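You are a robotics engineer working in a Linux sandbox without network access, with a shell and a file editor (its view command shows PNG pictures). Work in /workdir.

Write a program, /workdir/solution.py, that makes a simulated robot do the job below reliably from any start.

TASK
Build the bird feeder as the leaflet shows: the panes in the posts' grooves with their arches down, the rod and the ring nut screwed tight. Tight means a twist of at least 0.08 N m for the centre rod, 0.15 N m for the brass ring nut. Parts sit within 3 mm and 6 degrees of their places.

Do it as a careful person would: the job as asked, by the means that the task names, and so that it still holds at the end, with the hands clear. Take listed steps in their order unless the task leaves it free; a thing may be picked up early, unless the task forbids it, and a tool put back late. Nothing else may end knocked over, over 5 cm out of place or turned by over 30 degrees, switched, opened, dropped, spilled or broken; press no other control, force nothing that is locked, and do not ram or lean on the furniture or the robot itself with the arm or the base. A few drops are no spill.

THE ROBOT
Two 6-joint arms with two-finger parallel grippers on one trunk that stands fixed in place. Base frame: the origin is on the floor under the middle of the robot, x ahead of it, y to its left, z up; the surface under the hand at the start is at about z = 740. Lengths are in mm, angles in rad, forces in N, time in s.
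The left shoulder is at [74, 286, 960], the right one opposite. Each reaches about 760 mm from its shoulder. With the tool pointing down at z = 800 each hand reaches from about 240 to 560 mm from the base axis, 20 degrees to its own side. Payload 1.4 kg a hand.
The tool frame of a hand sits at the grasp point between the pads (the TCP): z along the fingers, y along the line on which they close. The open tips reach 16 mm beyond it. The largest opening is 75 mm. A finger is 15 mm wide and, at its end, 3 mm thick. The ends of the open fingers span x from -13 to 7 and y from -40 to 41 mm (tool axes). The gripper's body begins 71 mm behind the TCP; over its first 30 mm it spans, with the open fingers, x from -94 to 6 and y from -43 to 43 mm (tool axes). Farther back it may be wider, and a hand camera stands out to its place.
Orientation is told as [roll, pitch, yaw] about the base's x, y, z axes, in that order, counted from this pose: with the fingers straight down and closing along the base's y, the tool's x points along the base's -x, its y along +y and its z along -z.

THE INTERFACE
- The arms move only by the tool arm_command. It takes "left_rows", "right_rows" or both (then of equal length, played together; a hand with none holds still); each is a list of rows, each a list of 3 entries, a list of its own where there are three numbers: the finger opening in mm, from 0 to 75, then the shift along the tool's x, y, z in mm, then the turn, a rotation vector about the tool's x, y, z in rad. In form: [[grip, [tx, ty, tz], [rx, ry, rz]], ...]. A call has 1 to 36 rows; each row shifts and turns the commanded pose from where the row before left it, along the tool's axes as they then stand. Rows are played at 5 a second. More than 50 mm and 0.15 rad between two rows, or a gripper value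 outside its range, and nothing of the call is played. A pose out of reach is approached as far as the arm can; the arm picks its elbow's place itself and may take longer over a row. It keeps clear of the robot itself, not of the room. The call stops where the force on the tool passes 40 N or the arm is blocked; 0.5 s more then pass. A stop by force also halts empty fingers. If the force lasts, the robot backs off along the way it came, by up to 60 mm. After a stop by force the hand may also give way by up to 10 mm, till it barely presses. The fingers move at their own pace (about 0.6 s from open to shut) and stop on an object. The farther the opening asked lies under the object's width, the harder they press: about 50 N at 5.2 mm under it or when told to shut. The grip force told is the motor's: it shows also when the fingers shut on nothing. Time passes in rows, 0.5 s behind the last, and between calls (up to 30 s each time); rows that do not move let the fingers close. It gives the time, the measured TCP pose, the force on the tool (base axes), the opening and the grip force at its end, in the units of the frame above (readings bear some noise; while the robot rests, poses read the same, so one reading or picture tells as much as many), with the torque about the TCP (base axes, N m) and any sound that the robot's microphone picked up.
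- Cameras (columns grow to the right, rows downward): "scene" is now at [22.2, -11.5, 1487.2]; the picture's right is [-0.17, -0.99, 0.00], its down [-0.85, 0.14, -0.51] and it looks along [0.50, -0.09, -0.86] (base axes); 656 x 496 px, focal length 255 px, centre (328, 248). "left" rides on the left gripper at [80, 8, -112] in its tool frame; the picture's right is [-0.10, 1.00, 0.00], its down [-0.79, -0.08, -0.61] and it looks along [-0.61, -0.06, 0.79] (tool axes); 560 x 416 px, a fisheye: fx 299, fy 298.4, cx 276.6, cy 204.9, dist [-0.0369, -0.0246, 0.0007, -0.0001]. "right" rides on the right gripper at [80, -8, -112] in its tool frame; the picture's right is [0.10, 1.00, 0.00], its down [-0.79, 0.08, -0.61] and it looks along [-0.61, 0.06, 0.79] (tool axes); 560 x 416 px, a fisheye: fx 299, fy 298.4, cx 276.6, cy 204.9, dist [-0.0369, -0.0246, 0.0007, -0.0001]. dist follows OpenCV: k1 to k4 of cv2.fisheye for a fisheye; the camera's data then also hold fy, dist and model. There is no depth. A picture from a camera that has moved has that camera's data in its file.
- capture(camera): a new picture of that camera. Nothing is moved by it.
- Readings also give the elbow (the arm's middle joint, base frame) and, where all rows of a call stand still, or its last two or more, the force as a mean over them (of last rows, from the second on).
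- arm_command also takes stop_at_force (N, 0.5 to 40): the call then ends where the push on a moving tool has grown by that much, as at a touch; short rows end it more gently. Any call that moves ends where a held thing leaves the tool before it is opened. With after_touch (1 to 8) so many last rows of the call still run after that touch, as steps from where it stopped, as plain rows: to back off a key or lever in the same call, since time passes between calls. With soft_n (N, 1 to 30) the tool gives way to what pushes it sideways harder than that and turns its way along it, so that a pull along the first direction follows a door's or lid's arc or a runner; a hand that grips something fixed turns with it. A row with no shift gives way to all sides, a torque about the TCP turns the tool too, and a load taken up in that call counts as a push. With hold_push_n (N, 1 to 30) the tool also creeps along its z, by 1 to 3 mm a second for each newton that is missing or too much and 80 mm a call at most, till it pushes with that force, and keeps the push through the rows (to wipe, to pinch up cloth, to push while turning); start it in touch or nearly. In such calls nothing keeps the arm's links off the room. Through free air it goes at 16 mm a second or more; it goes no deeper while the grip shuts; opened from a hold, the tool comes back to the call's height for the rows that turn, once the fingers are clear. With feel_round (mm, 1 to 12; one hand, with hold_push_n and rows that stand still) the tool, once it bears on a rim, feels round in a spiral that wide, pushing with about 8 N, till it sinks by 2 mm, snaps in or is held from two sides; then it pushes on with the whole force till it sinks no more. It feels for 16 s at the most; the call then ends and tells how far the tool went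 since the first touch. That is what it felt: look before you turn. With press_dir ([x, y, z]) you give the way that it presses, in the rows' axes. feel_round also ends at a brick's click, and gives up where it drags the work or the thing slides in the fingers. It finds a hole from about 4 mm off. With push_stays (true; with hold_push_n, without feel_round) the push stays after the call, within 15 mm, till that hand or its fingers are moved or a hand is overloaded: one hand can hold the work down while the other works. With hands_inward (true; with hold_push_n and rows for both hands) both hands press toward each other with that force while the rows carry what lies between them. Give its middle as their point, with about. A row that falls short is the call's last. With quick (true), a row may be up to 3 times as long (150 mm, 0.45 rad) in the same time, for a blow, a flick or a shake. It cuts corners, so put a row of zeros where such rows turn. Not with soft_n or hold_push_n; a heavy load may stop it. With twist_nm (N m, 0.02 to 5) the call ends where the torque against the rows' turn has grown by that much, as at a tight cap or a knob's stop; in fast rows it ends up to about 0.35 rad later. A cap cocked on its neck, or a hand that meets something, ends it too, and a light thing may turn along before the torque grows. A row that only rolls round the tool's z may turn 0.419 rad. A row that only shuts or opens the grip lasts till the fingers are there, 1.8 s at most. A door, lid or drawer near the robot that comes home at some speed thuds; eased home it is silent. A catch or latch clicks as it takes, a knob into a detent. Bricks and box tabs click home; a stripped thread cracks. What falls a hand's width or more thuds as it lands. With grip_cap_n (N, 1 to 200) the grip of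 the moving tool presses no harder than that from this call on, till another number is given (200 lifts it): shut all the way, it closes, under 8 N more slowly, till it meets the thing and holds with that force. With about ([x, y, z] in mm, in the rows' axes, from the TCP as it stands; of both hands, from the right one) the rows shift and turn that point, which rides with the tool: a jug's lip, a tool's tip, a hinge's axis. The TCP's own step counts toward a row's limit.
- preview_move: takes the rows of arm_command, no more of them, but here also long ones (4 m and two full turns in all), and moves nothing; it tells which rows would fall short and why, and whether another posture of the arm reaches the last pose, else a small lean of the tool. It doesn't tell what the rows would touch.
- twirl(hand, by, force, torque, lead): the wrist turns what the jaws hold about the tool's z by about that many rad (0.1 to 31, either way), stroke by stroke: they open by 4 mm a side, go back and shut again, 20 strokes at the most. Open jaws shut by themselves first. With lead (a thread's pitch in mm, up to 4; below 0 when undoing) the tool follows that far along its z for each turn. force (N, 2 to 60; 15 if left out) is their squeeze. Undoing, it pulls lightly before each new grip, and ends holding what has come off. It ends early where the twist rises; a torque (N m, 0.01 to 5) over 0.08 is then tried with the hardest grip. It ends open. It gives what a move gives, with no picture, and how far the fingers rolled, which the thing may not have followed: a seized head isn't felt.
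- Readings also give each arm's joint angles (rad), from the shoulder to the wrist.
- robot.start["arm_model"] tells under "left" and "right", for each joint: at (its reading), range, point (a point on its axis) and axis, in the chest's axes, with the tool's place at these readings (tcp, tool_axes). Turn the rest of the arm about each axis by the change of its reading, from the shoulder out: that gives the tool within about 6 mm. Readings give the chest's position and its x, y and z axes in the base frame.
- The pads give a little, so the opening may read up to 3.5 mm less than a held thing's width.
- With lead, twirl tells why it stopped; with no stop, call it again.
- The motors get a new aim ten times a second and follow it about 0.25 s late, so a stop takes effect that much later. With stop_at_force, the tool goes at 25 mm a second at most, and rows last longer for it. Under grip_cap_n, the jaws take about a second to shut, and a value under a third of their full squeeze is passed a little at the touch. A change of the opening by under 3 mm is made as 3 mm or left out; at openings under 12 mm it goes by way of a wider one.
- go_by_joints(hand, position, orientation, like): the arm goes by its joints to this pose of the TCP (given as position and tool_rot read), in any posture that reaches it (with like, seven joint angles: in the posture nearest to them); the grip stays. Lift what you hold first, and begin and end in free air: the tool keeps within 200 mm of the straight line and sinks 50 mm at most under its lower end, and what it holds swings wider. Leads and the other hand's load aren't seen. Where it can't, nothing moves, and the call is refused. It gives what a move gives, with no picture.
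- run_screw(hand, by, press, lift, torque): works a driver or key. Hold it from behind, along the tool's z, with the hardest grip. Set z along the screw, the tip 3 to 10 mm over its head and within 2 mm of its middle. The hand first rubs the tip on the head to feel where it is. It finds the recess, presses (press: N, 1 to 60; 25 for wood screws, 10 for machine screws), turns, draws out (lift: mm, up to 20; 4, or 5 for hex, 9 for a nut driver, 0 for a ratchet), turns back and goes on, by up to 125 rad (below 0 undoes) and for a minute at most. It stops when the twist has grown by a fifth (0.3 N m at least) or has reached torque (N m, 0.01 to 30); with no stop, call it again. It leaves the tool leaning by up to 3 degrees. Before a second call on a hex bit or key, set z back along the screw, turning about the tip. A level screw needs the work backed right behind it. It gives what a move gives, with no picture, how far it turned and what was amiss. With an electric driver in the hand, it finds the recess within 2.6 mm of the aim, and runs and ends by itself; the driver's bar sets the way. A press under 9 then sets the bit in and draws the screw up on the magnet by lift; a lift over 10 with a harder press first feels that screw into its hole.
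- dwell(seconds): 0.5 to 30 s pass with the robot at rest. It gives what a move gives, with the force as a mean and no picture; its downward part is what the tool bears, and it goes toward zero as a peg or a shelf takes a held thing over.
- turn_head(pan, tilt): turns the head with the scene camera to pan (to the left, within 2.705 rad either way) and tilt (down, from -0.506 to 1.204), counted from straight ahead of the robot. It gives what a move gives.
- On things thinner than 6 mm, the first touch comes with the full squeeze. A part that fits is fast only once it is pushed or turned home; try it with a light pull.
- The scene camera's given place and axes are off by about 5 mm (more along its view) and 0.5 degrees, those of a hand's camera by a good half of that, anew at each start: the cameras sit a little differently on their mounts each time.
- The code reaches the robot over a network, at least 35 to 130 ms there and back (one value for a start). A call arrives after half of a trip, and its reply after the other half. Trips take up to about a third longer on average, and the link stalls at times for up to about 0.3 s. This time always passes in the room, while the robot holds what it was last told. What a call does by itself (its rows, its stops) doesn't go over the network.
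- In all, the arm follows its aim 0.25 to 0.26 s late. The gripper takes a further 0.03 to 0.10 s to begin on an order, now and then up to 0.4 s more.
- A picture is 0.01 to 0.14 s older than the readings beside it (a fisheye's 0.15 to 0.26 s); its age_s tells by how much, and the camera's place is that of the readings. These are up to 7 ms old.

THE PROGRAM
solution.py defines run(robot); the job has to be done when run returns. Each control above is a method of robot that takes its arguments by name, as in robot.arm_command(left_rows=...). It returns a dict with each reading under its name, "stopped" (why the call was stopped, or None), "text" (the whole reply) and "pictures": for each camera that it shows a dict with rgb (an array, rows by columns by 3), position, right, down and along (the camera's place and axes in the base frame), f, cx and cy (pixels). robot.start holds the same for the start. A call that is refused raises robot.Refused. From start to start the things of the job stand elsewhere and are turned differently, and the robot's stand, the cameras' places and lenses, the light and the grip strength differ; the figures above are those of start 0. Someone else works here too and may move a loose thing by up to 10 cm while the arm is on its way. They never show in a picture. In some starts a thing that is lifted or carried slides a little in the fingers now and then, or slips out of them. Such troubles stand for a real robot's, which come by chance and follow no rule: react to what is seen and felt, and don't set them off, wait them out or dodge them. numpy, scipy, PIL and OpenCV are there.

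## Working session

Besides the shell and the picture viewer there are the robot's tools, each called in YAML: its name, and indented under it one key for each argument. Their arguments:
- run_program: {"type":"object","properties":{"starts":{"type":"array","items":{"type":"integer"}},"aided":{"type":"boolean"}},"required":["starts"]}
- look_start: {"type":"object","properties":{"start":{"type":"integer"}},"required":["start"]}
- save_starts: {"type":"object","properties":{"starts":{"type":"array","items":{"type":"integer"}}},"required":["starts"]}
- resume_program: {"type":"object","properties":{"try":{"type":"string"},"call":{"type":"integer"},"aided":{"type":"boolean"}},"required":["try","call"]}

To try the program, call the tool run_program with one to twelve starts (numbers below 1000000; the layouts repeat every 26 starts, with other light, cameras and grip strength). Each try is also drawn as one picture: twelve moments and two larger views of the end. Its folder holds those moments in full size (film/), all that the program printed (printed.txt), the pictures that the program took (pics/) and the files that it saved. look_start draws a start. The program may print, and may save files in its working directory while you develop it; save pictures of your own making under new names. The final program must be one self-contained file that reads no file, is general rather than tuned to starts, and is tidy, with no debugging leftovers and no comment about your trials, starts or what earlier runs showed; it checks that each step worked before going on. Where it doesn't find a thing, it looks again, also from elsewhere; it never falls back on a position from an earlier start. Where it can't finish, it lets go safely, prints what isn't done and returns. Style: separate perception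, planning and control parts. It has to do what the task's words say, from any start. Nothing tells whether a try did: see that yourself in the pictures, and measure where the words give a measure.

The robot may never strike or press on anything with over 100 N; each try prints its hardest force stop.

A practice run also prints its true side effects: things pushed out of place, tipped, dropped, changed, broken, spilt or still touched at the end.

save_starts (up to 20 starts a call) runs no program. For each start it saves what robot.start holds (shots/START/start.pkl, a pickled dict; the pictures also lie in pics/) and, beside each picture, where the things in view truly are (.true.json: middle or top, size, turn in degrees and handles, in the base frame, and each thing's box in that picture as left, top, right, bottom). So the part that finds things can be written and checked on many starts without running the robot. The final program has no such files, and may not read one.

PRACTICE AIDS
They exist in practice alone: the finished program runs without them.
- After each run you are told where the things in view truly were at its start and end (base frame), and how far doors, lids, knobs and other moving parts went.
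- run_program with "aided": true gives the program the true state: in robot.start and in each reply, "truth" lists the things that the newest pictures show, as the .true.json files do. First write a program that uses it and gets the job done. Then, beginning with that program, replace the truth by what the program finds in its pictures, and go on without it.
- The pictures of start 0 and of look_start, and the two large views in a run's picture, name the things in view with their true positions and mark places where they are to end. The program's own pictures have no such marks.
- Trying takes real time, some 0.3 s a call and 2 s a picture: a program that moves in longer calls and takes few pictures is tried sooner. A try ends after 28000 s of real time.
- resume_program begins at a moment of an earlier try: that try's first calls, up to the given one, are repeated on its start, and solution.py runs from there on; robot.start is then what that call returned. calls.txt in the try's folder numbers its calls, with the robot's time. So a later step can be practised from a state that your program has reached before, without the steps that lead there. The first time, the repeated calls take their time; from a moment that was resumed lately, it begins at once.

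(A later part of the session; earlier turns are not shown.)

```bash
cd /workdir; cat src/i_route.py src/k_site.py
```

```text
# ======================================================================================================================
# Planning: clearance, routes and places to look from
# ======================================================================================================================

class Trouble(Exception):
    """Something did not go as planned; the step has to be thought out anew."""


class Room:
    """The obstacles as they stand at one moment, over the table."""

    FAR = 25.0

    def __init__(self, nodes):
        self.nodes = nodes
        self.backs = inv_all(np.array([node.world() for node in nodes]))
        self.lows = np.array([node.shape.low for node in nodes])[:, None]
        self.highs = np.array([node.shape.high for node in nodes])[:, None]

    def gaps(self, shape, poses):
        """How far a shape keeps from the obstacles at each of some poses, up to FAR."""
        middles = poses[:, :3, :3] @ shape.middle + poses[:, :3, 3]
        local = middles @ self.backs[:, :3, :3].transpose(0, 2, 1) + self.backs[:, None, :3, 3]
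        near = np.linalg.norm(local - np.clip(local, self.lows, self.highs), axis=-1) < shape.radius + self.FAR
        least, beads = np.full(len(poses), self.FAR), shape.beads
        for m in np.flatnonzero(near.any(1)):
            rows = np.flatnonzero(near[m] & (least > -3))
            t = self.backs[m] @ poses[rows]
            points = beads[:, :3] @ t[:, :3, :3].transpose(0, 2, 1) + t[:, None, :3, 3]
            reach = self.FAR + beads[:, 3].max()
            row, bead = np.nonzero(((points > self.lows[m] - reach) & (points < self.highs[m] + reach)).all(-1))
            if len(row):
                np.minimum.at(least, rows[row], self.nodes[m].shape.distance(points[row, bead]) - beads[bead, 3])
        return least

    def gaps_over_table(self, shape, poses):
        heights = (poses[:, 2, :3] @ shape.corners.T).min(1) + poses[:, 2, 3] - TABLE
        return np.minimum(heights - 1, self.gaps(shape, poses))

    def clearance(self, arm, postures, gap, load=None):
        """How far an arm keeps from everything in each posture; load is a held shape and its pose in the tool."""
        frames = arm.frames(postures)
        tool = frames[6]
        hand = hand_parts(arm, tool, gap) + ([(load[0], tool @ load[1])] if load else [])
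        limbs = [(arm.joints[i].shape, frames[i]) for i in (1, 2, 3)]
        least = np.min([self.gaps_over_table(shape, poses) for shape, poses in hand + limbs], 0)
        upper_arm, back = Room([Node(pose(), None, arm.joints[1].shape)]), inv_all(frames[1])
        return np.min([least] + [upper_arm.gaps(shape, back @ poses) for shape, poses in hand], 0)


def hand_parts(arm, tools, gap):
    """The shapes of a hand and their poses, for an array of tool poses and one opening or one for each."""
    parts = [(arm.tool.shape, tools), (arm.case.shape, tools)]
    for finger, side in zip(arm.fingers, (1, -1)):
        poses = tools.copy()
        poses[:, :3, 3] += side * np.reshape(gap, (-1, 1)) / 2 * tools[:, :3, 1]
        parts.append((finger.shape, poses))
    return parts


def room_for(world, arm, without=()):
    """What an arm has to keep clear of."""
    nodes = world.solids() + world.zones
    return Room([n for n in nodes if not n.hangs_on(arm.links[0]) and not any(n is other for other in without)])


def load_of(arm):
    return arm.held and (arm.held.shape, arm.held.t)


def travel(a, b):
    """A measure, in mm, of the way between postures."""
    return np.linalg.norm((a - b) * (380, 380, 380, 300, 300, 280), axis=-1)


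def moved_by(t, shifts):
    """A pose, or an array of poses, shifted in the room's axes."""
    shifts = np.asarray(shifts, float)
    moved = np.array(np.broadcast_to(t, np.broadcast_shapes(t.shape[:-2], shifts.shape[:-1]) + (4, 4)))
    moved[..., :3, 3] += shifts
    return moved


def folded(arm, heading):
    """A posture with the hand drawn in, high up and pointing down."""
    return vec(-arm.side * heading, 0.0, 1.55, 1.35, PI / 2, 0.0)


def via_postures(arm, ends, rng):
    """Postures that may lead round obstacles between two others."""
    postures = []
    for q in ends:
        t = arm.forward(q)
        inward = unit((arm.foot - t[:3, 3]) * (1, 1, 0))
        ways = [Z, Z + 0.8 * inward, -t[:3, 2], inward + 0.3 * Z]
        poses = moved_by(t, [way * length for way in ways for length in (35, 90, 170)])
        raised, room = arm.inverse(poses, 2)
        postures += list(raised[room > 0.02]) + [folded(arm, -arm.side * q[0])]
        postures += [q - vec(0, back, 0, 0, 0, 0) for back in (0.2, 0.45)]
    blend = ends[0] + rng.uniform(-0.1, 1.1, (24, 1)) * (ends[1] - ends[0])
    postures += list(blend + rng.normal((0, -0.35, 0, 0, 0, 0), (0.2, 0.2, 0.3, 0.3, 0.25, 0.4), (24, 6)))
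    postures = np.array(postures)
    return postures[arm.room(postures) > 0.02]


def plan_route(room, arm, start, goal, gap, load):
    """A dense, clear path of postures from one to another, and the clearance along it."""
    ends = np.array([start, goal])
    at_ends = room.clearance(arm, ends, gap, load)

    def leg(a, b, margin):
        postures = np.linspace(a, b, int(travel(a, b) / 14) + 2)
        clear = room.clearance(arm, postures, gap, load)
        needed = np.minimum(margin, (at_ends - 1.5 + 0.008 * margin * travel(postures[:, None], ends)).min(1))
        return (postures, clear) if (clear >= needed).all() else None

    direct = leg(start, goal, 18)
    if direct:
        return [direct]
    for seed, margin in enumerate((18, 10, 4, 2)):
        vias = via_postures(arm, ends, np.random.default_rng(seed))
        nodes = np.vstack([ends, vias[room.clearance(arm, vias, gap, load) > margin / 2]])
        costs, legs = travel(nodes[:, None], nodes) + 100, {}
        while len(legs) < 70:
            total, before = dijkstra(costs, indices=1, return_predecessors=True)
            if total[0] > 1e5:
                break
            chain = [0]
            while chain[-1] != 1:
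                chain.append(before[chain[-1]])
            for a, b in zip(chain, chain[1:]):
                if (a, b) not in legs:
                    legs[a, b] = leg(nodes[a], nodes[b], margin)
                if legs[a, b] is None:
                    costs[a, b] = costs[b, a] = 1e6
                    break
            else:
                return [legs[pair] for pair in zip(chain, chain[1:])]
    raise Trouble("no clear way for the %s arm" % arm.name)


def paced(arm, postures, top):
    """The postures, a row apart, that run along a dense path from rest to rest, at up to top mm a row."""
    tools = arm.forward(postures, nominal=True)
    turns = np.linalg.norm(np.diff(tools[:, :3, :3], axis=0), axis=(1, 2)) / math.sqrt(2)
    way = np.r_[0, np.cumsum(np.maximum(np.linalg.norm(np.diff(tools[:, :3, 3], axis=0), axis=1), 330 * turns) + 1e-6)]
    s = np.linspace(0, way[-1], 200)
    top = np.interp(s, way, np.broadcast_to(top, way.shape))
    speed = np.sqrt((top[None] ** 2 + 30 * np.abs(s[:, None] - s)).min(1))
    speed = np.minimum(speed, np.sqrt(30 * np.minimum(s, way[-1] - s) + 25))
    time = np.r_[0, np.cumsum(np.diff(s) * 2 / (speed[1:] + speed[:-1]))]
    at = np.interp(np.linspace(0, time[-1], math.ceil(time[-1]) + 1)[1:], time, s)
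    return np.stack([np.interp(at, way, column) for column in postures.T], 1)


def straight(arm, a, b):
    """The dense path of postures that takes the tool straight from pose a to pose b."""
    way = offset(a, b)
    count = int(max(norm(way[:3]) / 8, norm(way[3:]) / 0.04)) + 2
    postures, room = arm.inverse([a @ step(way * share) for share in np.linspace(0, 1, count)])
    if room[1:].min() < -0.01:
        raise Trouble("out of the %s arm's reach" % arm.name)
    return postures


def first_clear(order, check, batch=24, most=400):
    """The first of some candidates, given by their indices, that passes a check made in batches; or None."""
    for begin in range(0, min(len(order), most), batch):
        chosen = order[begin:begin + batch]
        passed = check(chosen)
        if passed.any():
            return chosen[passed.argmax()]
    return None


def plan_look(world, arm, point, distance, rng, wish=None, ignoring=(), also=()):
    """A posture from which the hand's camera sees a point, ignoring some things that may hide it.

    wish gives the cost of postures and lines of sight; also lists further nodes to keep clear of.
    """
    count = 1000
    heading = math.atan2(*(point - arm.foot)[1::-1])
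    yaws, leans, rolls = rng.uniform((-1.7, -0.35, -0.7), (1.7, 1.0, 0.7), (count, 3)).T
    turns = Rotation.from_euler("ZYX", np.c_[heading + yaws, -leans, rolls]).as_matrix() @ TOOL_DOWN
    sight = turns @ arm.camera.t[:3, :3] @ unit(vec(0, -0.3, 1))
    distances = distance * (1 + rng.uniform(0, 1, (count, 1)) ** 2)
    eyes = point - sight * distances
    tools = np.tile(pose(), (count, 1, 1))
    tools[:, :3, :3], tools[:, :3, 3] = turns, eyes - turns @ arm.camera.t[:3, 3]
    postures, room = arm.inverse(tools, 2)
    cost = distances[:, 0] / distance + (wish(postures, sight) if wish else travel(postures, arm.q) / 800 + sight[:, 2])
    space = room_for(world, arm)
    blinds = [node for node in space.nodes if node.name != "zone" and not any(node is other for other in ignoring)]
    space = Room(space.nodes + list(also))

    def check(chosen):
        clear = space.clearance(arm, postures[chosen], 75, load_of(arm)) > 20
        for node in blinds:
            back = inv(node.world())
            near = carry(back, point + (eyes[chosen] - point) * 0.1)
            if in_front(node.shape, carry(back, point), carry(back, eyes[chosen])):
                clear &= [not node.shape.hides(a, b[None])[0] for a, b in zip(near, carry(back, eyes[chosen]))]
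        return clear

    order = np.flatnonzero(room > 0.08)
    best = first_clear(order[np.argsort(cost[order])], check)
    if best is None:
        raise Trouble("no place to look from for the %s arm" % arm.name)
    return postures[best]


# ======================================================================================================================
# Planning: the place to build at
# ======================================================================================================================

SITE_X = 320.0


def fixed_room(world):
    holders = world.of_kind(PERCH_BLOCK, *STOCK)
    return Room([thing for thing in world.things if any(map(thing.hangs_on, holders))] + world.zones + [world.plate])


def plan_site(world):
    """Where both arms reach all of the feeder: square to the robot, and as near to its middle as the holders allow."""
    yaw = round(yaw_of(world.base.t) / (PI / 2)) * PI / 2
    sites = np.array([flat(SITE_X, y, TABLE, yaw) for y in range(0, 250, 5)])
    return sites[np.argmax(fixed_room(world).gaps(BASE.shape, sites) > 11)]


def sliding(a, b):
    """The poses that the base goes through from a to b."""
    way = offset(a, b)
    return np.array([between(a, b, share) for share in np.linspace(0, 1, int(norm(way[:3]) / 10 + abs(way[5]) * 15) + 2)])


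def plan_slide(world, site):
    """The poses that the base goes through to a site, past the holders."""
    start, room, ways = world.base.t, fixed_room(world), []
    least = min(8, room.gaps(BASE.shape, start[None])[0] - 2)
    for share, aside, turned in itertools.product((0.0, 0.3, 0.6), (0, 15, 35, 60), (0.3, 1.0)):
        yaw = yaw_of(start) + turned * wrap(yaw_of(site) - yaw_of(start))
        x, y = between(start, site, share)[:2, 3]
        via = flat(x, max(y, site[1, 3]) + aside if aside else y, TABLE, yaw)
        ways.append(np.vstack([sliding(start, via), sliding(via, site)[1:]]))
    for way in [sliding(start, site)] + sorted(ways, key=len):
        if room.gaps(BASE.shape, way).min() > least:
            return way
    raise Trouble("no way for the base past the holders")


def swept_room(way):
    """The space that the base needs on its way and at its end."""
    around = zone_shape((-145, -115, 0), (145, 115, RIM))
    return Room([Node(t, None, BASE.shape) for t in way[::3]] + [Node(way[-1], None, around)])


def in_the_way(world, way):
    room, fixed = swept_room(way), fixed_room(world).nodes
    loose = [thing for thing in world.things if not thing.hangs_on(world.base) and thing not in fixed]
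    return [thing for thing in loose if room.gaps(thing.shape, thing.world()[None])[0] < 12]


def plan_drag(world, way):
    """The hold on the base's rim that takes it farthest along a way, and through how many of its poses."""
    room, best = still_room(world, [world.base]), []
    grasps = all_grasps(BASE).reshape(-1, 4, 4)
    widths, along = np.tile(BASE.widths, 2), unit(way[-1, :3, 3] - way[0, :3, 3])
    lever = np.abs(cross((way[0] @ grasps)[:, :3, 3] - way[0, :3, 3], along)[:, 2])
    for arm in world.arms:
        costs = np.array([grasp_costs(arm, room, BASE, t, grasps, widths + TAKE_GAP, 0) for t in way[::2]])
        costs = np.maximum.accumulate(costs, 0)
        total = costs + np.tile(BASE.costs, 2) + lever / 60 + 6 * np.linspace(1, 0, len(costs))[:, None]
        if len(costs) > 1:
            total[0] = np.inf
        reached, i = cheapest(total)
        count = len(way) if reached == len(costs) - 1 else 2 * reached + 1
        best.append((total[reached, i], Hold(arm, grasps[i], widths[i]), count))
    if not np.isfinite(min(best, key=first)[0]):
        raise Trouble("no hold on the base")
    return min(best, key=first)[1:]
```

```bash
cd /workdir; cat src/j_grasp.py src/m_drive.py
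```

```text
# ======================================================================================================================
# Planning: grasps
# ======================================================================================================================

BACK_OFF, TAKE_GAP, LEAVE_GAP, TURN_GAP, LIFT = 35.0, 12.0, 8.0, 22.0, 12.0
STROKE_STEP = 0.08


class Hold:
    """A way to hold a thing: the arm, the tool's pose in the thing's frame, and the width between the pads."""

    def __init__(self, arm, grasp, width):
        self.arm, self.grasp, self.width = arm, grasp, width


def strain(room):
    """The cost of a posture that keeps so far from the limits."""
    return np.where(room > 0.03, 0.06 / np.maximum(room, 0.03), np.inf)


def tightness(clearance):
    return np.where(clearance > 0, 1 / (1 + np.maximum(clearance, 0) / 2), np.inf)


def still_room(world, without=()):
    """The obstacles that stay when the arms are out of the way."""
    nodes = [thing for thing in world.things if thing not in without and not world.holder(thing)]
    return Room(nodes + world.zones + [world.plate])


def grasp_costs(arm, room, kind, t, grasps, gaps, rise, past_it=True):
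    """The cost of each grasp for taking or leaving a thing at pose t, from where it is lifted by rise.

    The hand has to come in along its z with the given gap, clear of all else and, with past_it, of the thing.
    """
    tools, gaps = (t @ grasps).reshape(-1, 4, 4), np.broadcast_to(gaps, grasps.shape[:-2]).ravel()
    stages = [tools, tools @ shift(0, 0, -BACK_OFF), moved_by(tools, rise * Z)]
    stages += [moved_by(tools, height * Z) for height in np.arange(35, rise - 10, 35)]
    postures, margins = arm.inverse(stages, 1)
    costs = strain(margins.min(0))
    with_thing = Room(room.nodes + [Node(t, None, kind.shape)]) if past_it else room
    for i, stage in enumerate(postures):
        rows = np.flatnonzero(np.isfinite(costs))
        if len(rows):
            cost = tightness((with_thing if i < 2 else room).clearance(arm, stage[rows], gaps[rows]))
            costs[rows] += cost if i == 0 else 0.3 * cost
    return costs.reshape(grasps.shape[:-2])


def all_grasps(kind):
    """A kind's grasps in each of its spins."""
    return kind.spins[:, None] @ kind.grasps


def take_costs(world, arm, thing, without=()):
    kind = thing.kind
    return grasp_costs(arm, still_room(world, (thing, *without)), kind, thing.world(), all_grasps(kind),
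                       kind.widths + TAKE_GAP, thing.depth + LIFT) + kind.costs


def seat_costs(world, arm, thing, seat, grasps, widths):
    """The cost of each of some grasps for putting a thing into a seat, in each of the spins that it may have there."""
    kind = thing.kind
    t = world.base.world() @ seat @ shift(0, 0, kind.fall)
    costs = grasp_costs(arm, still_room(world, [thing]), kind, t, kind.seat_spins[:, None] @ grasps,
                        widths + LEAVE_GAP, kind.entry - kind.fall + LIFT, False)
    if kind.thread:
        onward = np.maximum.accumulate([np.roll(costs, i, 0) for i in range(9)])
        costs = onward[2] + 0.25 * np.isinf(onward).sum(0)
    return costs


def cheapest(costs):
    return np.unravel_index(np.argmin(costs), np.shape(costs))


def plan_seating(world, arm, seats):
    """The cheapest of some seats for what an arm holds: (cost, seat, the thing's pose in it)."""
    thing = arm.held
    costs = [seat_costs(world, arm, thing, seat, inv(thing.t)[None], arm.gap)[:, 0] for seat in seats]
    i, spin = cheapest(costs)
    return costs[i][spin], seats[i], seats[i] @ thing.kind.seat_spins[spin]


def seating_options(world, arm, thing, seats):
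    """The cost of each of a kind's grasps for putting a thing in the best of some seats."""
    kind = thing.kind
    return np.min([seat_costs(world, arm, thing, seat, kind.grasps, kind.widths) for seat in seats], (0, 1))


def plan_stroke(room, arm, thing, tool, gap):
    """The postures that turn a tool clockwise round an upright thing, as far as it goes."""
    angles = np.arange(0, 3.5, STROKE_STEP)
    postures, margins = arm.inverse([spun(tool, thing.world()[:3, 3], -angle) for angle in angles])
    clear = room.clearance(arm, postures, gap)
    bad = (margins < 0.02) | (clear < min(1, clear[0] - 1)) | np.r_[False, np.abs(np.diff(postures, axis=0)).max(1) > 0.3]
    return postures[:max(bad.argmax(), 1)] if bad.any() else postures


def plan_screwing(world, thing):
    """The hold on a thing that stands on its thread from which the longest strokes can be made."""
    thread, room, choices = thing.kind.thread, still_room(world, [thing]), []
    for arm, spin in itertools.product(world.arms, spins(24)):
        tool = thing.world() @ spin @ thread.grasp
        postures = plan_stroke(room, arm, thing, tool, thread.width + TURN_GAP)
        cost = 3 * strain(arm.room(postures)).max() + 5 * (arm.inverse(tool @ shift(0, 0, -BACK_OFF))[1] < 0.01)
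        choices.append((cost - len(postures), Hold(arm, spin @ thread.grasp, thread.width)))
    if min(choices, key=first)[0] > -8:
        raise Trouble("no way to turn the " + thing.name)
    return min(choices, key=first)[1]


def arm_nodes(arm, q, gap):
    """An arm's parts as they would stand in some posture."""
    frames = arm.frames(q[None])
    parts = hand_parts(arm, frames[6], gap) + [(arm.joints[i].shape, frames[i]) for i in (1, 2, 3)]
    return [Node(poses[0], None, shape) for shape, poses in parts]


def hands_apart(hold, taker, grasps, widths):
    """How far a second hand keeps from one that holds a thing, while the one comes in and the other leaves."""
    tools = np.array([hold.grasp, hold.grasp @ shift(0, 0, -BACK_OFF / 2)])
    parts = hand_parts(hold.arm, tools, [hold.width, hold.width + LEAVE_GAP])
    giver = Room([Node(t, None, shape) for shape, poses in parts for t in poses])
    return np.min([giver.gaps(shape, poses) for back in (0, BACK_OFF / 2)
                   for shape, poses in hand_parts(taker, grasps @ shift(0, 0, -back), widths + TAKE_GAP)], 0)


def plan_hand_over(world, thing, hold, wishes, rng):
    """Where and how the other hand takes a thing over; wishes are the costs of the kind's grasps for it.

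    Gives (cost, the giver's posture, the taker's hold), or None.
    """
    kind, giver, taker = thing.kind, hold.arm, world.other(hold.arm)
    spin, index = np.nonzero(np.broadcast_to(np.isfinite(wishes), all_grasps(kind).shape[:2]))
    if not len(index):
        return None
    grasps, widths = all_grasps(kind)[spin, index], kind.widths[index]
    costs = wishes[index] + kind.costs[index] + tightness(hands_apart(hold, taker, grasps, widths) - 2)
    costs += 1 + grasps[:, :3, 2] @ hold.grasp[:3, 2]
    best = np.argsort(costs)[:min(40, np.isfinite(costs).sum())]
    if not len(best):
        return None
    grasps, widths, costs = grasps[best], widths[best], costs[best]

    count = 500
    tools = np.tile(pose(), (count, 1, 1))
    tools[:, :3, 3] = rng.uniform((280, -220, 850), (580, 220, 1080), (count, 3))
    angles = rng.uniform((-2.0, 0.0, -2.0), (0.3, 1.7, 2.0), (count, 3)) * (giver.side, -1, 1)
    tools[:, :3, :3] = Rotation.from_euler("ZYZ", angles).as_matrix() @ TOOL_DOWN
    giving, margins = giver.inverse([tools, tools @ shift(0, 0, -BACK_OFF)], 1)
    away = np.linalg.norm(tools[:, :2, 3] - world.base.world()[:2, 3], axis=1)
    own = strain(margins.min(0)) + np.clip((190 - away) / 100, 0, 1) + (tools[:, 2, 3] - 850) / 400
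    room = still_room(world, [thing])
    rows = np.flatnonzero(np.isfinite(own))
    rows = rows[room.clearance(giver, giving[0, rows], hold.width, (kind.shape, inv(hold.grasp))) > 20]
    taken = (tools[rows] @ inv(hold.grasp))[:, None] @ grasps
    taking, margins = taker.inverse([taken, taken @ shift(0, 0, -BACK_OFF)], 1)
    total = own[rows, None] + costs + strain(margins.min(0))
    for i, j in zip(*np.unravel_index(np.argsort(total, None)[:min(60, np.isfinite(total).sum())], total.shape)):
        limbs = Room(arm_nodes(giver, giving[0, rows[i]], hold.width)[4:] + room.nodes)
        if limbs.clearance(taker, taking[:, i, j], widths[j] + TAKE_GAP).min() > 20:
            return total[i, j], giving[0, rows[i]], Hold(taker, grasps[j], widths[j])
    return None


def relay_options(world, arm, thing, wishes):
    """The cost of each of a kind's grasps for the other hand, if an arm is then to take the thing back as it wishes."""
    kind, costs = thing.kind, [np.full(len(wishes), np.inf)]
    for spin, i in itertools.product(kind.spins[::len(kind.spins) // 4 + 1], np.argsort(wishes + kind.costs)[:18:3]):
        if np.isfinite(wishes[i]):
            hold = Hold(arm, spin @ kind.grasps[i], kind.widths[i])
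            apart = hands_apart(hold, world.other(arm), kind.grasps, kind.widths)
            costs.append(wishes[i] + 1 + kind.grasps[:, :3, 2] @ hold.grasp[:3, 2] + tightness(apart - 4))
    return np.min(costs, 0)


def plan_take(world, thing, seats, rng):
    """How to take a thing: so that it can go straight to a seat, else by a hand-over, else anyhow. None if not at all."""
    kind = thing.kind
    takes = np.array([take_costs(world, arm, thing) for arm in world.arms])

    def hold(choice):
        return Hold(world.arms[choice[0]], all_grasps(kind)[choice[1:]], kind.widths[choice[2]])

    if not np.isfinite(takes).any():
        return None
    if seats:
        wishes = np.array([seating_options(world, arm, thing, seats) for arm in world.arms])
        direct = takes + wishes[:, None]
        if direct.min() < 4.5:
            return hold(cheapest(direct))
        choices = [(direct.min(), cheapest(direct))]
        varied = takes + rng.uniform(0, 0.5, takes.shape) + np.where(np.isfinite(wishes[::-1].min(1)), 0, 9)[:, None, None]
        for choice in zip(*np.unravel_index(np.argsort(varied, None)[:min(6, np.isfinite(takes).sum())], takes.shape)):
            over = plan_hand_over(world, thing, hold(choice), wishes[1 - choice[0]], rng)
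            if over:
                choices.append((takes[choice] + over[0], choice))
        if np.isfinite(min(choices, key=first)[0]):
            return hold(min(choices, key=first)[1])
    return hold(cheapest(takes))


def plan_pairing(world, things, seats):
    """The seat for the first of some like things, chosen so that all of them can be put in with the least trouble."""
    kind = things[0].kind
    takes = np.array([[take_costs(world, arm, thing, things[:i]).min(0) for arm in world.arms]
                      for i, thing in enumerate(things)])
    puts = np.array([[seating_options(world, arm, things[0], [seat]) for arm in world.arms] for seat in seats])
    direct = (takes[:, None] + puts).min((2, 3))
    handed = 4 + (takes.min(2)[:, None] + (puts + kind.costs).min(2)[:, ::-1]).min(2)
    costs = np.minimum(np.minimum(direct, handed), 15)
    order = min(itertools.permutations(range(len(seats)), len(things)), key=lambda way: costs[range(len(way)), way].sum())
    return seats[order[0]]


def plan_spot(world, arm, keep_off, rng, near=None):
    """A free place on the table, in easy reach, where an arm can put down what it holds; keep_off is a Room."""
    thing, count = arm.held, 1500
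    spots = rng.uniform((215, world.sides[0] + 60, -PI), (560, world.sides[1] - 60, PI), (count, 3))
    rests = [rest @ spin for rest, _ in thing.kind.rests for spin in thing.kind.spins]
    rest = min(rests, key=lambda t: (t @ inv(thing.t))[2, 2].round(1))
    poses = np.array([flat(x, y, TABLE, yaw) for x, y, yaw in spots]) @ rest
    postures, margins = arm.inverse(poses @ inv(thing.t), 1)
    near = thing.middle() if near is None else near
    costs = strain(margins) + np.linalg.norm(poses[:, :2, 3] - near[:2], axis=1) / 300
    costs += np.maximum(np.linalg.norm(poses[:, :2, 3] - arm.foot[:2], axis=1) - 380, 0) / 100
    room = still_room(world, [thing])

    def check(chosen):
        free = np.minimum(room.gaps(thing.shape, poses[chosen]), keep_off.gaps(thing.shape, poses[chosen])) > 22
        for i in np.flatnonzero(free):
            free[i] = grasp_costs(arm, room, thing.kind, poses[chosen[i]], inv(thing.t)[None], arm.gap + 16, 40)[0] < 3
            if free[i]:
                break
        return free

    best = first_clear(np.argsort(costs)[:np.isfinite(costs).sum()], check)
    if best is None:
        raise Trouble("no free place for the " + thing.name)
    return poses[best]


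def plan_rake(world, thing):
    """How shut fingers bear on a thing that can't be gripped and draw it nearer: the arm and the tool's two poses."""
    room, t, choices = still_room(world, [thing]), thing.world(), []
    points = carry(t, thing.shape.beads[:, :3])
    points = points[points[:, 2] > points[:, 2].max() - 2]
    for arm, tilt, side in itertools.product(world.arms, (0.5, 0.7, 0.9, 1.0, 1.1), SIDES):
        out = unit((thing.middle() - arm.foot) * (1, 1, 0))
        pulls = [rot(Z * angle) @ out * -length for angle in fan(1.2, 0.3) for length in (25, 45, 70, 100)]
        pulls = [pull for pull in pulls if room.gaps(thing.shape, moved_by(t, np.outer((0.3, 0.6, 1), pull))).min() > 8]
        if not pulls:
            continue
        pull = min(pulls, key=lambda way: way @ out + 0.3 * norm(way))
        leaning = pose((0, 0, 0), rot(Z * math.atan2(out[1], out[0])) @ rot(Y * -tilt) @ TOOL_DOWN @ rot(Z * side * PI / 2))
        tools = moved_by(leaning @ shift(-1, 0, -FINGERTIP[0][2]), points + 3 * out)
        postures, margins = arm.inverse([tools, moved_by(tools, pull), moved_by(tools, 25 * Z)], 2)
        clear = np.min([room.clearance(arm, stage, 0) for stage in postures], 0)
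        costs = strain(margins.min(0) + 0.025) / 3 + tightness(clear) + pull @ out / 50
        costs += np.abs(cross(points - thing.middle(), unit(pull))[:, 2]) / 20
        choices.append((costs.min(), arm, tools[costs.argmin()], moved_by(tools[costs.argmin()], pull)))
    if not choices or not np.isfinite(min(choices, key=first)[0]):
        raise Trouble("the %s is out of reach" % thing.name)
    return min(choices, key=first)[1:]


# ======================================================================================================================
# Control: playing paths as rows
# ======================================================================================================================

class Driver:
    """Moves the arms along paths of postures and keeps track of what they were last told."""

    DRAG = vec(3, 5, 2.4, 2.2, 1.5, 1) / 1000

    def __init__(self, robot, world):
        self.robot, self.world = robot, world
        self.aims = {arm: arm.q.copy() for arm in world.arms}
        self.grips = {arm: 75.0 for arm in world.arms}
        self.reply = robot.start

    def _rows(self, arm, postures):
        rows, before = [], self.aims[arm]
        for q in postures:
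            for count in itertools.count(1):
                stops = np.linspace(before, q, count + 1)
                tools = arm.forward(stops, nominal=True)
                ways = np.array([offset(a, b) for a, b in zip(tools, tools[1:])])
                if (np.linalg.norm(ways.reshape(-1, 2, 3), axis=2) < (49.5, 0.149)).all():
                    break
            rows += [(stop, [self.grips[arm], way[:3].tolist(), way[3:].tolist()]) for stop, way in zip(stops[1:], ways)]
            before = q
        return rows

    def play(self, arm, postures, **options):
        """Plays postures, one to a row; raises Trouble if the arm was stopped or could not follow."""
        rows = self._rows(arm, postures)
        for begin in range(0, len(rows), 36):
            stops, part = zip(*rows[begin:begin + 36])
            try:
                load, self.reply = arm.held, self.robot.arm_command(**{arm.name + "_rows": list(part)}, **options)
            except self.robot.Refused as refusal:
                raise Trouble("a move was refused: %s" % refusal) from refusal
            self.world.read(self.reply)
            self.aims[arm] = stops[-1]
            short = re.search("out of reach|would meet[^.\n]*", self.reply["text"])
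            cause = self.reply["stopped"] or (short and short.group()) or (load is not arm.held and "it lost its load")
            if cause:
                self.aims[arm] = arm.q.copy()
                raise Trouble("the %s arm stopped: %s" % (arm.name, cause))

    def _finish(self, arm, postures):
        """Plays a path through free air and comes to rest; what the arm then lags beyond its friction is an offset."""
        lead = self._led(arm, postures, 1.0)[-1] - postures[-1]
        self.play(arm, np.vstack([postures, postures[-1], postures[-1]]))
        self.aims[arm] = arm.q + np.clip(self.aims[arm] - arm.q, lead - 0.6 * self.DRAG, lead + 0.6 * self.DRAG)

    def go(self, arm, goal, without=()):
        """Goes to a posture by a clear route."""
        room = room_for(self.world, arm, without)
        gap = arm.gap if arm.held else max(arm.gap, self.grips[arm])
        legs = plan_route(room, arm, self.aims[arm], goal, gap, load_of(arm))
        rows = [paced(arm, postures, np.clip(10 + 2.2 * clear, 12, 46)) for postures, clear in legs]
        self._finish(arm, np.vstack(rows))

    def _led(self, arm, postures, gain=6.0):
        """Postures to ask for so that the joints, which lag by their friction, go through the given ones."""
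        steps = np.diff(np.vstack([arm.q, postures]), axis=0)
        lead, led = np.clip(self.aims[arm] - arm.q, -self.DRAG, self.DRAG), []
        for q, change in zip(postures, steps):
            lead = np.clip(lead + gain * change, -self.DRAG, self.DRAG)
            led.append(q + lead)
        return np.array(led)

    def follow(self, arm, postures, top, push=None, **options):
        """Goes along a dense path of postures, pushing with some force on what is in the way."""
        rows = self._led(arm, paced(arm, postures, top))
        if push is not None:
            rows += [arm.jacobian(q).T @ np.r_[push / 1000, 0, 0, 0] / arm.STIFFNESS for q in rows]
        self.play(arm, np.vstack([rows, rows[-1]]), **options)

    def glide(self, arm, goal, top=20.0, push=None):
        """Takes the tool straight to a pose."""
        self.follow(arm, straight(arm, arm.tool.world(), goal), top, push)

    def glide_freely(self, arm, goal, top=20.0):
        """Glides through free air; by as much as the arm misses the pose, this move and later ones are put right."""
        for _ in range(2):
            postures = straight(arm, arm.tool.world(), goal)
            self.follow(arm, postures, top)
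            self.aims[arm] = self.aims[arm] + 0.7 * (arm.q - postures[-1])
            if norm((arm.tool.world() - goal)[:3, 3]) < 4:
                return

    def sink(self, arm, tools, wind_up=0.0):
        """Goes through tool poses, one to a row, with each joint led the way it turns as the tool sinks.

        wind_up, one for each row, first sets the joints back, so that all come to the end from that side.
        """
        postures, margins = arm.inverse(tools)
        if margins.min() < -0.01:
            raise Trouble("out of the %s arm's reach" % arm.name)
        sense = np.where(np.linalg.solve(arm.jacobian(postures[-1]), np.r_[-Z, 0, 0, 0]) < -1e-4, -1, 1)
        rows = postures + sense * (self.DRAG - np.reshape(wind_up, (-1, 1)) * (self.DRAG + 0.008))
        self.play(arm, np.vstack([rows, rows[-1]]))

    def grip(self, arm, opening, force=200.0):
        self.grips[arm] = float(np.clip(opening, 0, 75))
        self.play(arm, [self.aims[arm]], grip_cap_n=force)

    def twist(self, arm):
        """The torque that works against a hand that turns clockwise, as seen from above."""
        return self.reply[arm.name + "_moment"][2]

    def turn_head(self, pan, tilt):
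        self.world.read(self.robot.turn_head(pan=pan, tilt=tilt))

    def look(self, name):
        return self.world.view(name, self.robot.capture(camera=name)["pictures"][name])
```

```bash
cd /workdir; cat src/n_skills.py src/p_job.py
```

```text
# ======================================================================================================================
# Control: looking, taking and putting down
# ======================================================================================================================

def posture_for(arm, tool):
    q, margin = arm.inverse(tool)
    if margin < 0:
        raise Trouble("out of the %s arm's reach" % arm.name)
    return q


def backed_off(arm, tool):
    """A pose drawn back along the tool's z, as far as the arm's reach allows."""
    tools = np.array([tool @ shift(0, 0, -back) for back in np.linspace(0, BACK_OFF, 8)])
    within = np.r_[True, arm.inverse(tools[1:])[1] > 0.01, False]
    return tools[within.argmin() - 1]


class Hands:
    """The skills that move things about."""

    def __init__(self, robot):
        self.world = World(robot.start)
        self.driver = Driver(robot, self.world)
        self.rng = np.random.default_rng(0)

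    def park(self, arm, heading=1.0):
        goal = folded(arm, heading * arm.side)
        if arm.q[0] > goal[0] + 0.05 or np.abs(arm.q - goal)[1:].max() > 0.05:
            self.driver.go(arm, goal)

    def make_room(self, arm):
        self.park(self.world.other(arm))

    def glance(self, arm):
        """A picture of a hand's camera, and the holders and the base that it shows; they correct the arm's errors."""
        view = self.driver.look(arm.name)
        return view, self.world.take_bearings(view, arm)

    def look_at(self, arm, point, distance, ignoring=(), wish=None, also=()):
        self.driver.go(arm, plan_look(self.world, arm, point, distance, self.rng, wish, ignoring, also))
        return self.glance(arm)

    def look_round(self, arm, thing, distances, point=None):
        """Looks at a thing from one side after another; yields each view and the marks seen in it."""
        sights = []

        def wish(postures, sight):
            return travel(postures, arm.q) / 1500 + 0.5 * sight[:, 2] + sum(
                2 * np.exp(-2 * ((sight - before) ** 2).sum(1)) for before in sights)

        self.make_room(arm)
        for distance in distances:
            aim = thing.middle() if point is None else point
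            view, marks = self.look_at(arm, aim, distance, [thing, thing.parent], wish)
            sights.append(unit(aim - view.eye()))
            yield view, marks

    def nearer_arm(self, point):
        return min(self.world.arms, key=lambda arm: norm(point - arm.foot))

    def overviews(self):
        """Yields views of the table from one place after another, each with the middle, reach and grain to search."""
        world = self.world
        for heading, pans in ((1.6, (0.0,)), (0.5, (0.5, -0.5)), (2.3, (0.0,))):
            for arm in world.arms:
                self.park(arm, heading)
            for pan in pans:
                self.driver.turn_head(pan, 1.05)
                yield self.driver.look("scene"), vec(500, 0, TABLE), 1000, 2.5
        for x, y in itertools.product((300, 620), np.linspace(world.sides[0] + 130, world.sides[1] - 130, 5)):
            point = vec(x, y, TABLE)
            with contextlib.suppress(Trouble):
                self.make_room(self.nearer_arm(point))
                yield self.look_at(self.nearer_arm(point), point, 330, world.things)[0], point, 260, 2.0

    def search(self, kinds):
        """Looks over the table till nothing of some kinds is missing; tells whether that came about."""
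        for overview in self.overviews():
            survey(self.world, *overview)
            if not set(kinds) & set(missing(self.world)):
                return True
        return False

    def find(self, thing, arm=None):
        """Makes sure where a thing is; one that isn't there any more is forgotten."""
        world, size = self.world, thing.shape.radius
        arm = arm or self.nearer_arm(thing.middle())
        for view, marks in self.look_round(arm, thing, (160 + size, 220 + size, 260 + size)):
            if thing in marks or (thing.parent and world.measure(view, thing)) or rediscover(world, view, thing):
                return
        if thing.kind is not BASE:
            world.forget(thing)
        raise Trouble("the %s isn't where it was" % thing.name)

    def close_on(self, hold, thing):
        """Brings a hand to a thing, with a last look from close by, and shuts it."""
        world, driver, arm = self.world, self.driver, hold.arm
        back = shift(0, 0, -BACK_OFF)
        driver.grips[arm] = min(hold.width + TAKE_GAP, 75.0)
        driver.go(arm, posture_for(arm, thing.world() @ hold.grasp @ back))
        view, marks = self.glance(arm)
        if thing not in marks and not world.measure(view, thing, 0.45) and not world.holder(thing):
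            world.estimate.doubt(thing, (5, 5, 5, 0.03, 0.03, 0.03))
            raise Trouble("the %s wasn't seen in front of the fingers" % thing.name)
        try:
            driver.glide_freely(arm, thing.world() @ hold.grasp @ shift(0, 0, -0.6 * BACK_OFF))
            driver.glide(arm, thing.world() @ hold.grasp, 8)
            driver.grip(arm, 0, thing.kind.squeeze)
            if not -5 < arm.gap - hold.width < 3 or arm.gap < 0.8:
                raise Trouble("the fingers shut to %.0f mm on the %s" % (arm.gap, thing.name))
        except Trouble:
            self.let_go(arm, max(hold.width, arm.gap))
            world.estimate.doubt(thing, (5, 5, 5, 0.03, 0.03, 0.03))
            raise

    def let_go(self, arm, width, gap=LEAVE_GAP):
        self.driver.grip(arm, width + gap)
        self.driver.glide(arm, backed_off(arm, arm.tool.world()))

    def check_held(self, arm):
        """Measures how the thing sits in a hand."""
        view, _ = self.glance(arm)
        return self.world.measure_held(view, arm.held)

    def take(self, hold, thing):
        arm = hold.arm
        self.make_room(arm)
        self.close_on(hold, thing)
        self.world.grasped(hold, thing)
        self.driver.glide_freely(arm, moved_by(arm.tool.world(), (thing.depth + LIFT) * Z), 8)
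        self.check_held(arm)

    def hand_over(self, giver, posture, hold):
        thing, width = giver.held, giver.gap + 1
        self.make_room(giver)
        self.driver.go(giver, posture)
        self.close_on(hold, thing)
        giver.held = None
        self.world.grasped(hold, thing)
        self.let_go(giver, width)
        self.check_held(hold.arm)

    def put_down(self, arm, t):
        thing, width = arm.held, arm.gap + 1
        self.make_room(arm)
        self.driver.go(arm, posture_for(arm, moved_by(t, 25 * Z) @ inv(thing.t)))
        self.driver.glide(arm, moved_by(t, -1.5 * Z) @ inv(thing.t), 6)
        arm.held = None
        self.world.lay(thing, t, 2.5, 0.05)
        self.let_go(arm, width, 14)

    def rake(self, thing):
        """Draws a thing over the table with shut fingers that bear on it."""
        world, driver = self.world, self.driver
        arm, start, end = plan_rake(world, thing)
        before, pull = thing.world(), end[:3, 3] - start[:3, 3]
        self.make_room(arm)
        driver.grip(arm, 0, 20)
        driver.go(arm, posture_for(arm, moved_by(start, 25 * Z)))
        world.measure(self.glance(arm)[0], thing)
        start, end = (moved_by(tool, (thing.world() - before)[:3, 3]) for tool in (start, end))
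        driver.glide(arm, moved_by(start, 6 * Z), 8)
        try:
            driver.glide(arm, start, 4, -1.5 * Z)
            driver.follow(arm, straight(arm, start, end), 8, -1.5 * Z)
        finally:
            world.lay(thing, moved_by(thing.world(), pull), 25.0, 0.3)
        driver.glide(arm, moved_by(end, 30 * Z))

    def drag(self, hold, way):
        """Slides the base through some poses; the soft arm is led on by as much as it lags."""
        world, driver, arm, base = self.world, self.driver, hold.arm, self.world.base
        self.make_room(arm)
        self.close_on(hold, base)
        grasp = relative(arm.tool, base)
        postures = arm.inverse(way @ grasp)[0]
        try:
            driver.follow(arm, postures, 8)
            for _ in range(5):
                lag = offset(arm.tool.world() @ inv(grasp), way[-1])
                aim = driver.aims[arm] + 0.8 * (postures[-1] - arm.q)
                if (norm(lag[:2]) < 3 and abs(lag[5]) < 0.02) or arm.room(aim) < 0 or np.abs(aim - arm.q).max() > 0.3:
                    break
                driver.play(arm, np.linspace(driver.aims[arm], aim, 5)[1:])
        finally:
            t = arm.tool.world() @ inv(grasp)
            world.lay(base, flat(*t[:2, 3], TABLE, yaw_of(t)), 4.0, 0.05)
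        driver.play(arm, np.linspace(driver.aims[arm], arm.q, 4)[1:])
        self.let_go(arm, hold.width)


# ======================================================================================================================
# The job
# ======================================================================================================================

class Job:
    """Builds the feeder step by step; a step that goes wrong is thought out anew from what is then known."""

    TRIES = 8

    def __init__(self, robot):
        self.hands = Hands(robot)
        self.world, self.driver, self.rng = self.hands.world, self.hands.driver, self.hands.rng

    def insist(self, action, *arguments):
        for _ in range(self.TRIES - 1):
            try:
                return action(*arguments)
            except Trouble as trouble:
                print("Trying again:", trouble)
        return action(*arguments)

    def begin(self):
        """Finds the things, and each arm's errors by looking at the base."""
        world = self.world
        if world.sides is None:
            world.zones = [Node(pose(), None, zone_shape((200, -1000, TABLE), (1400, 1000, 900)), "zone")]
        if not self.hands.search([BASE]):
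            raise Trouble("the base is not to be found")
        for arm in world.arms:
            seen = [world.base in marks or rediscover(world, view, world.base)
                    for view, marks in self.hands.look_round(arm, world.base, (280, 240, 170, 170))]
            if sum(seen) < 2:
                raise Trouble("the %s hand's camera doesn't make out the base" % arm.name)
        if missing(world):
            self.hands.search(WANTED)

    def take(self, thing, seats):
        """Takes a thing up, if it can be done so that it can go on to one of some seats; gives the arm."""
        world = self.world
        for _ in range(4):
            if world.unsure(thing) > 4:
                hold = plan_take(world, thing, [], self.rng)
                self.hands.find(thing, hold and hold.arm)
            hold = plan_take(world, thing, seats, self.rng)
            if hold:
                self.hands.take(hold, thing)
                return hold.arm
            self.hands.rake(thing)
        raise Trouble("the %s is out of reach" % thing.name)

    def place_base(self):
        """Clears the way for the base and slides it to where both arms reach all of it."""
        world = self.world
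        site = plan_site(world)
        for _ in range(16):
            error = offset(site, world.base.t)
            if norm(error[:2]) < 8 and abs(error[5]) < 0.07:
                return
            way = plan_slide(world, site)
            things = [arm.held for arm in world.arms if arm.held] or in_the_way(world, way)
            if things:
                arm = world.holder(things[0]) or self.take(things[0], [])
                self.hands.put_down(arm, plan_spot(world, arm, swept_room(way), self.rng))
            else:
                if world.unsure(world.base) > 5:
                    self.hands.find(world.base)
                hold, count = plan_drag(world, way)
                self.hands.drag(hold, way[:count])
                self.hands.find(world.base, hold.arm)
        raise Trouble("the base doesn't get to its place")

    def loose(self, kind):
        """The things of a kind that are still to be built in: first one that is held, then the nearest."""
        world = self.world
        if not any(thing.seat is None for thing in world.of_kind(kind)):
            self.hands.search([kind, *(holder for holder in STOCK if STOCK[holder][0] is kind)])
        things = [thing for thing in world.of_kind(kind) if thing.seat is None]
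        if not things:
            raise Trouble("no %s is to be found" % kind.name)
        return sorted(things, key=lambda thing: (not world.holder(thing), thing.middle()[0]))

    def bring(self, thing, wanted):
        """Gets a thing into a hand that can put it into a seat, if it can be one of the wanted; gives its Fitter."""
        world = self.world
        for _ in range(6):
            arm = world.holder(thing) or self.take(thing, wanted)
            hold, free, over = Hold(arm, inv(thing.t), arm.gap), world.free_seats(thing.kind), None
            for seats in (wanted, free):
                cost, seat, goal = plan_seating(world, arm, seats)
                if np.isfinite(cost):
                    return Fitter(self.hands, arm, seat, goal)
                over = plan_hand_over(world, thing, hold, seating_options(world, world.other(arm), thing, seats), self.rng)
                if over:
                    break
            else:
                wishes = relay_options(world, arm, thing, seating_options(world, arm, thing, free))
                over = plan_hand_over(world, thing, hold, wishes, self.rng)
            if over:
                self.hands.hand_over(arm, *over[1:])
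            elif thing.kind is not PANE:
                self.hands.put_down(arm, plan_spot(world, arm, swept_room(world.base.t[None]), self.rng))
        raise Trouble("no way to the seat for the " + thing.name)

    def install(self, kind):
        """Builds one more thing of a kind in."""
        world = self.world
        things, seats = self.loose(kind), world.free_seats(kind)
        thing, screwer = things[0], Screwer(self.hands, things[0])
        if not (kind.thread and screwer.on_thread()):
            wanted = [plan_pairing(world, things, seats)] if len(seats) > 1 and not world.holder(thing) else seats
            fitter = self.bring(thing, wanted)
            try:
                fitter.approach()
                fitter.lower()
            except Trouble:
                fitter.withdraw()
                raise
            if not kind.thread:
                return fitter.leave()
            screwer.start(fitter.place(fitter.height()))
        screwer.tighten()

    def build(self):
        self.insist(self.begin)
        self.insist(self.place_base)
        for kind in SEATS:
            while self.world.free_seats(kind):
                self.insist(self.install, kind)

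    def clear_hands(self):
        """Puts down what is still held, and takes the hands away from the work."""
        for arm in self.world.arms:
            if arm.held:
                self.hands.put_down(arm, plan_spot(self.world, arm, swept_room(self.world.base.t[None]), self.rng))
            self.hands.park(arm)

    def undone(self):
        return ["%d x %s" % (len(self.world.free_seats(kind)), kind.name) for kind in SEATS if self.world.free_seats(kind)]


def run(robot):
    job = Job(robot)
    try:
        job.build()
    except Trouble as trouble:
        print("Stopped: %s. Not built in: %s." % (trouble, ", ".join(job.undone())))
    else:
        print("The bird feeder is built.")
    try:
        job.insist(job.clear_hands)
    except Trouble as trouble:
        print("The hands could not be taken clear:", trouble)
```

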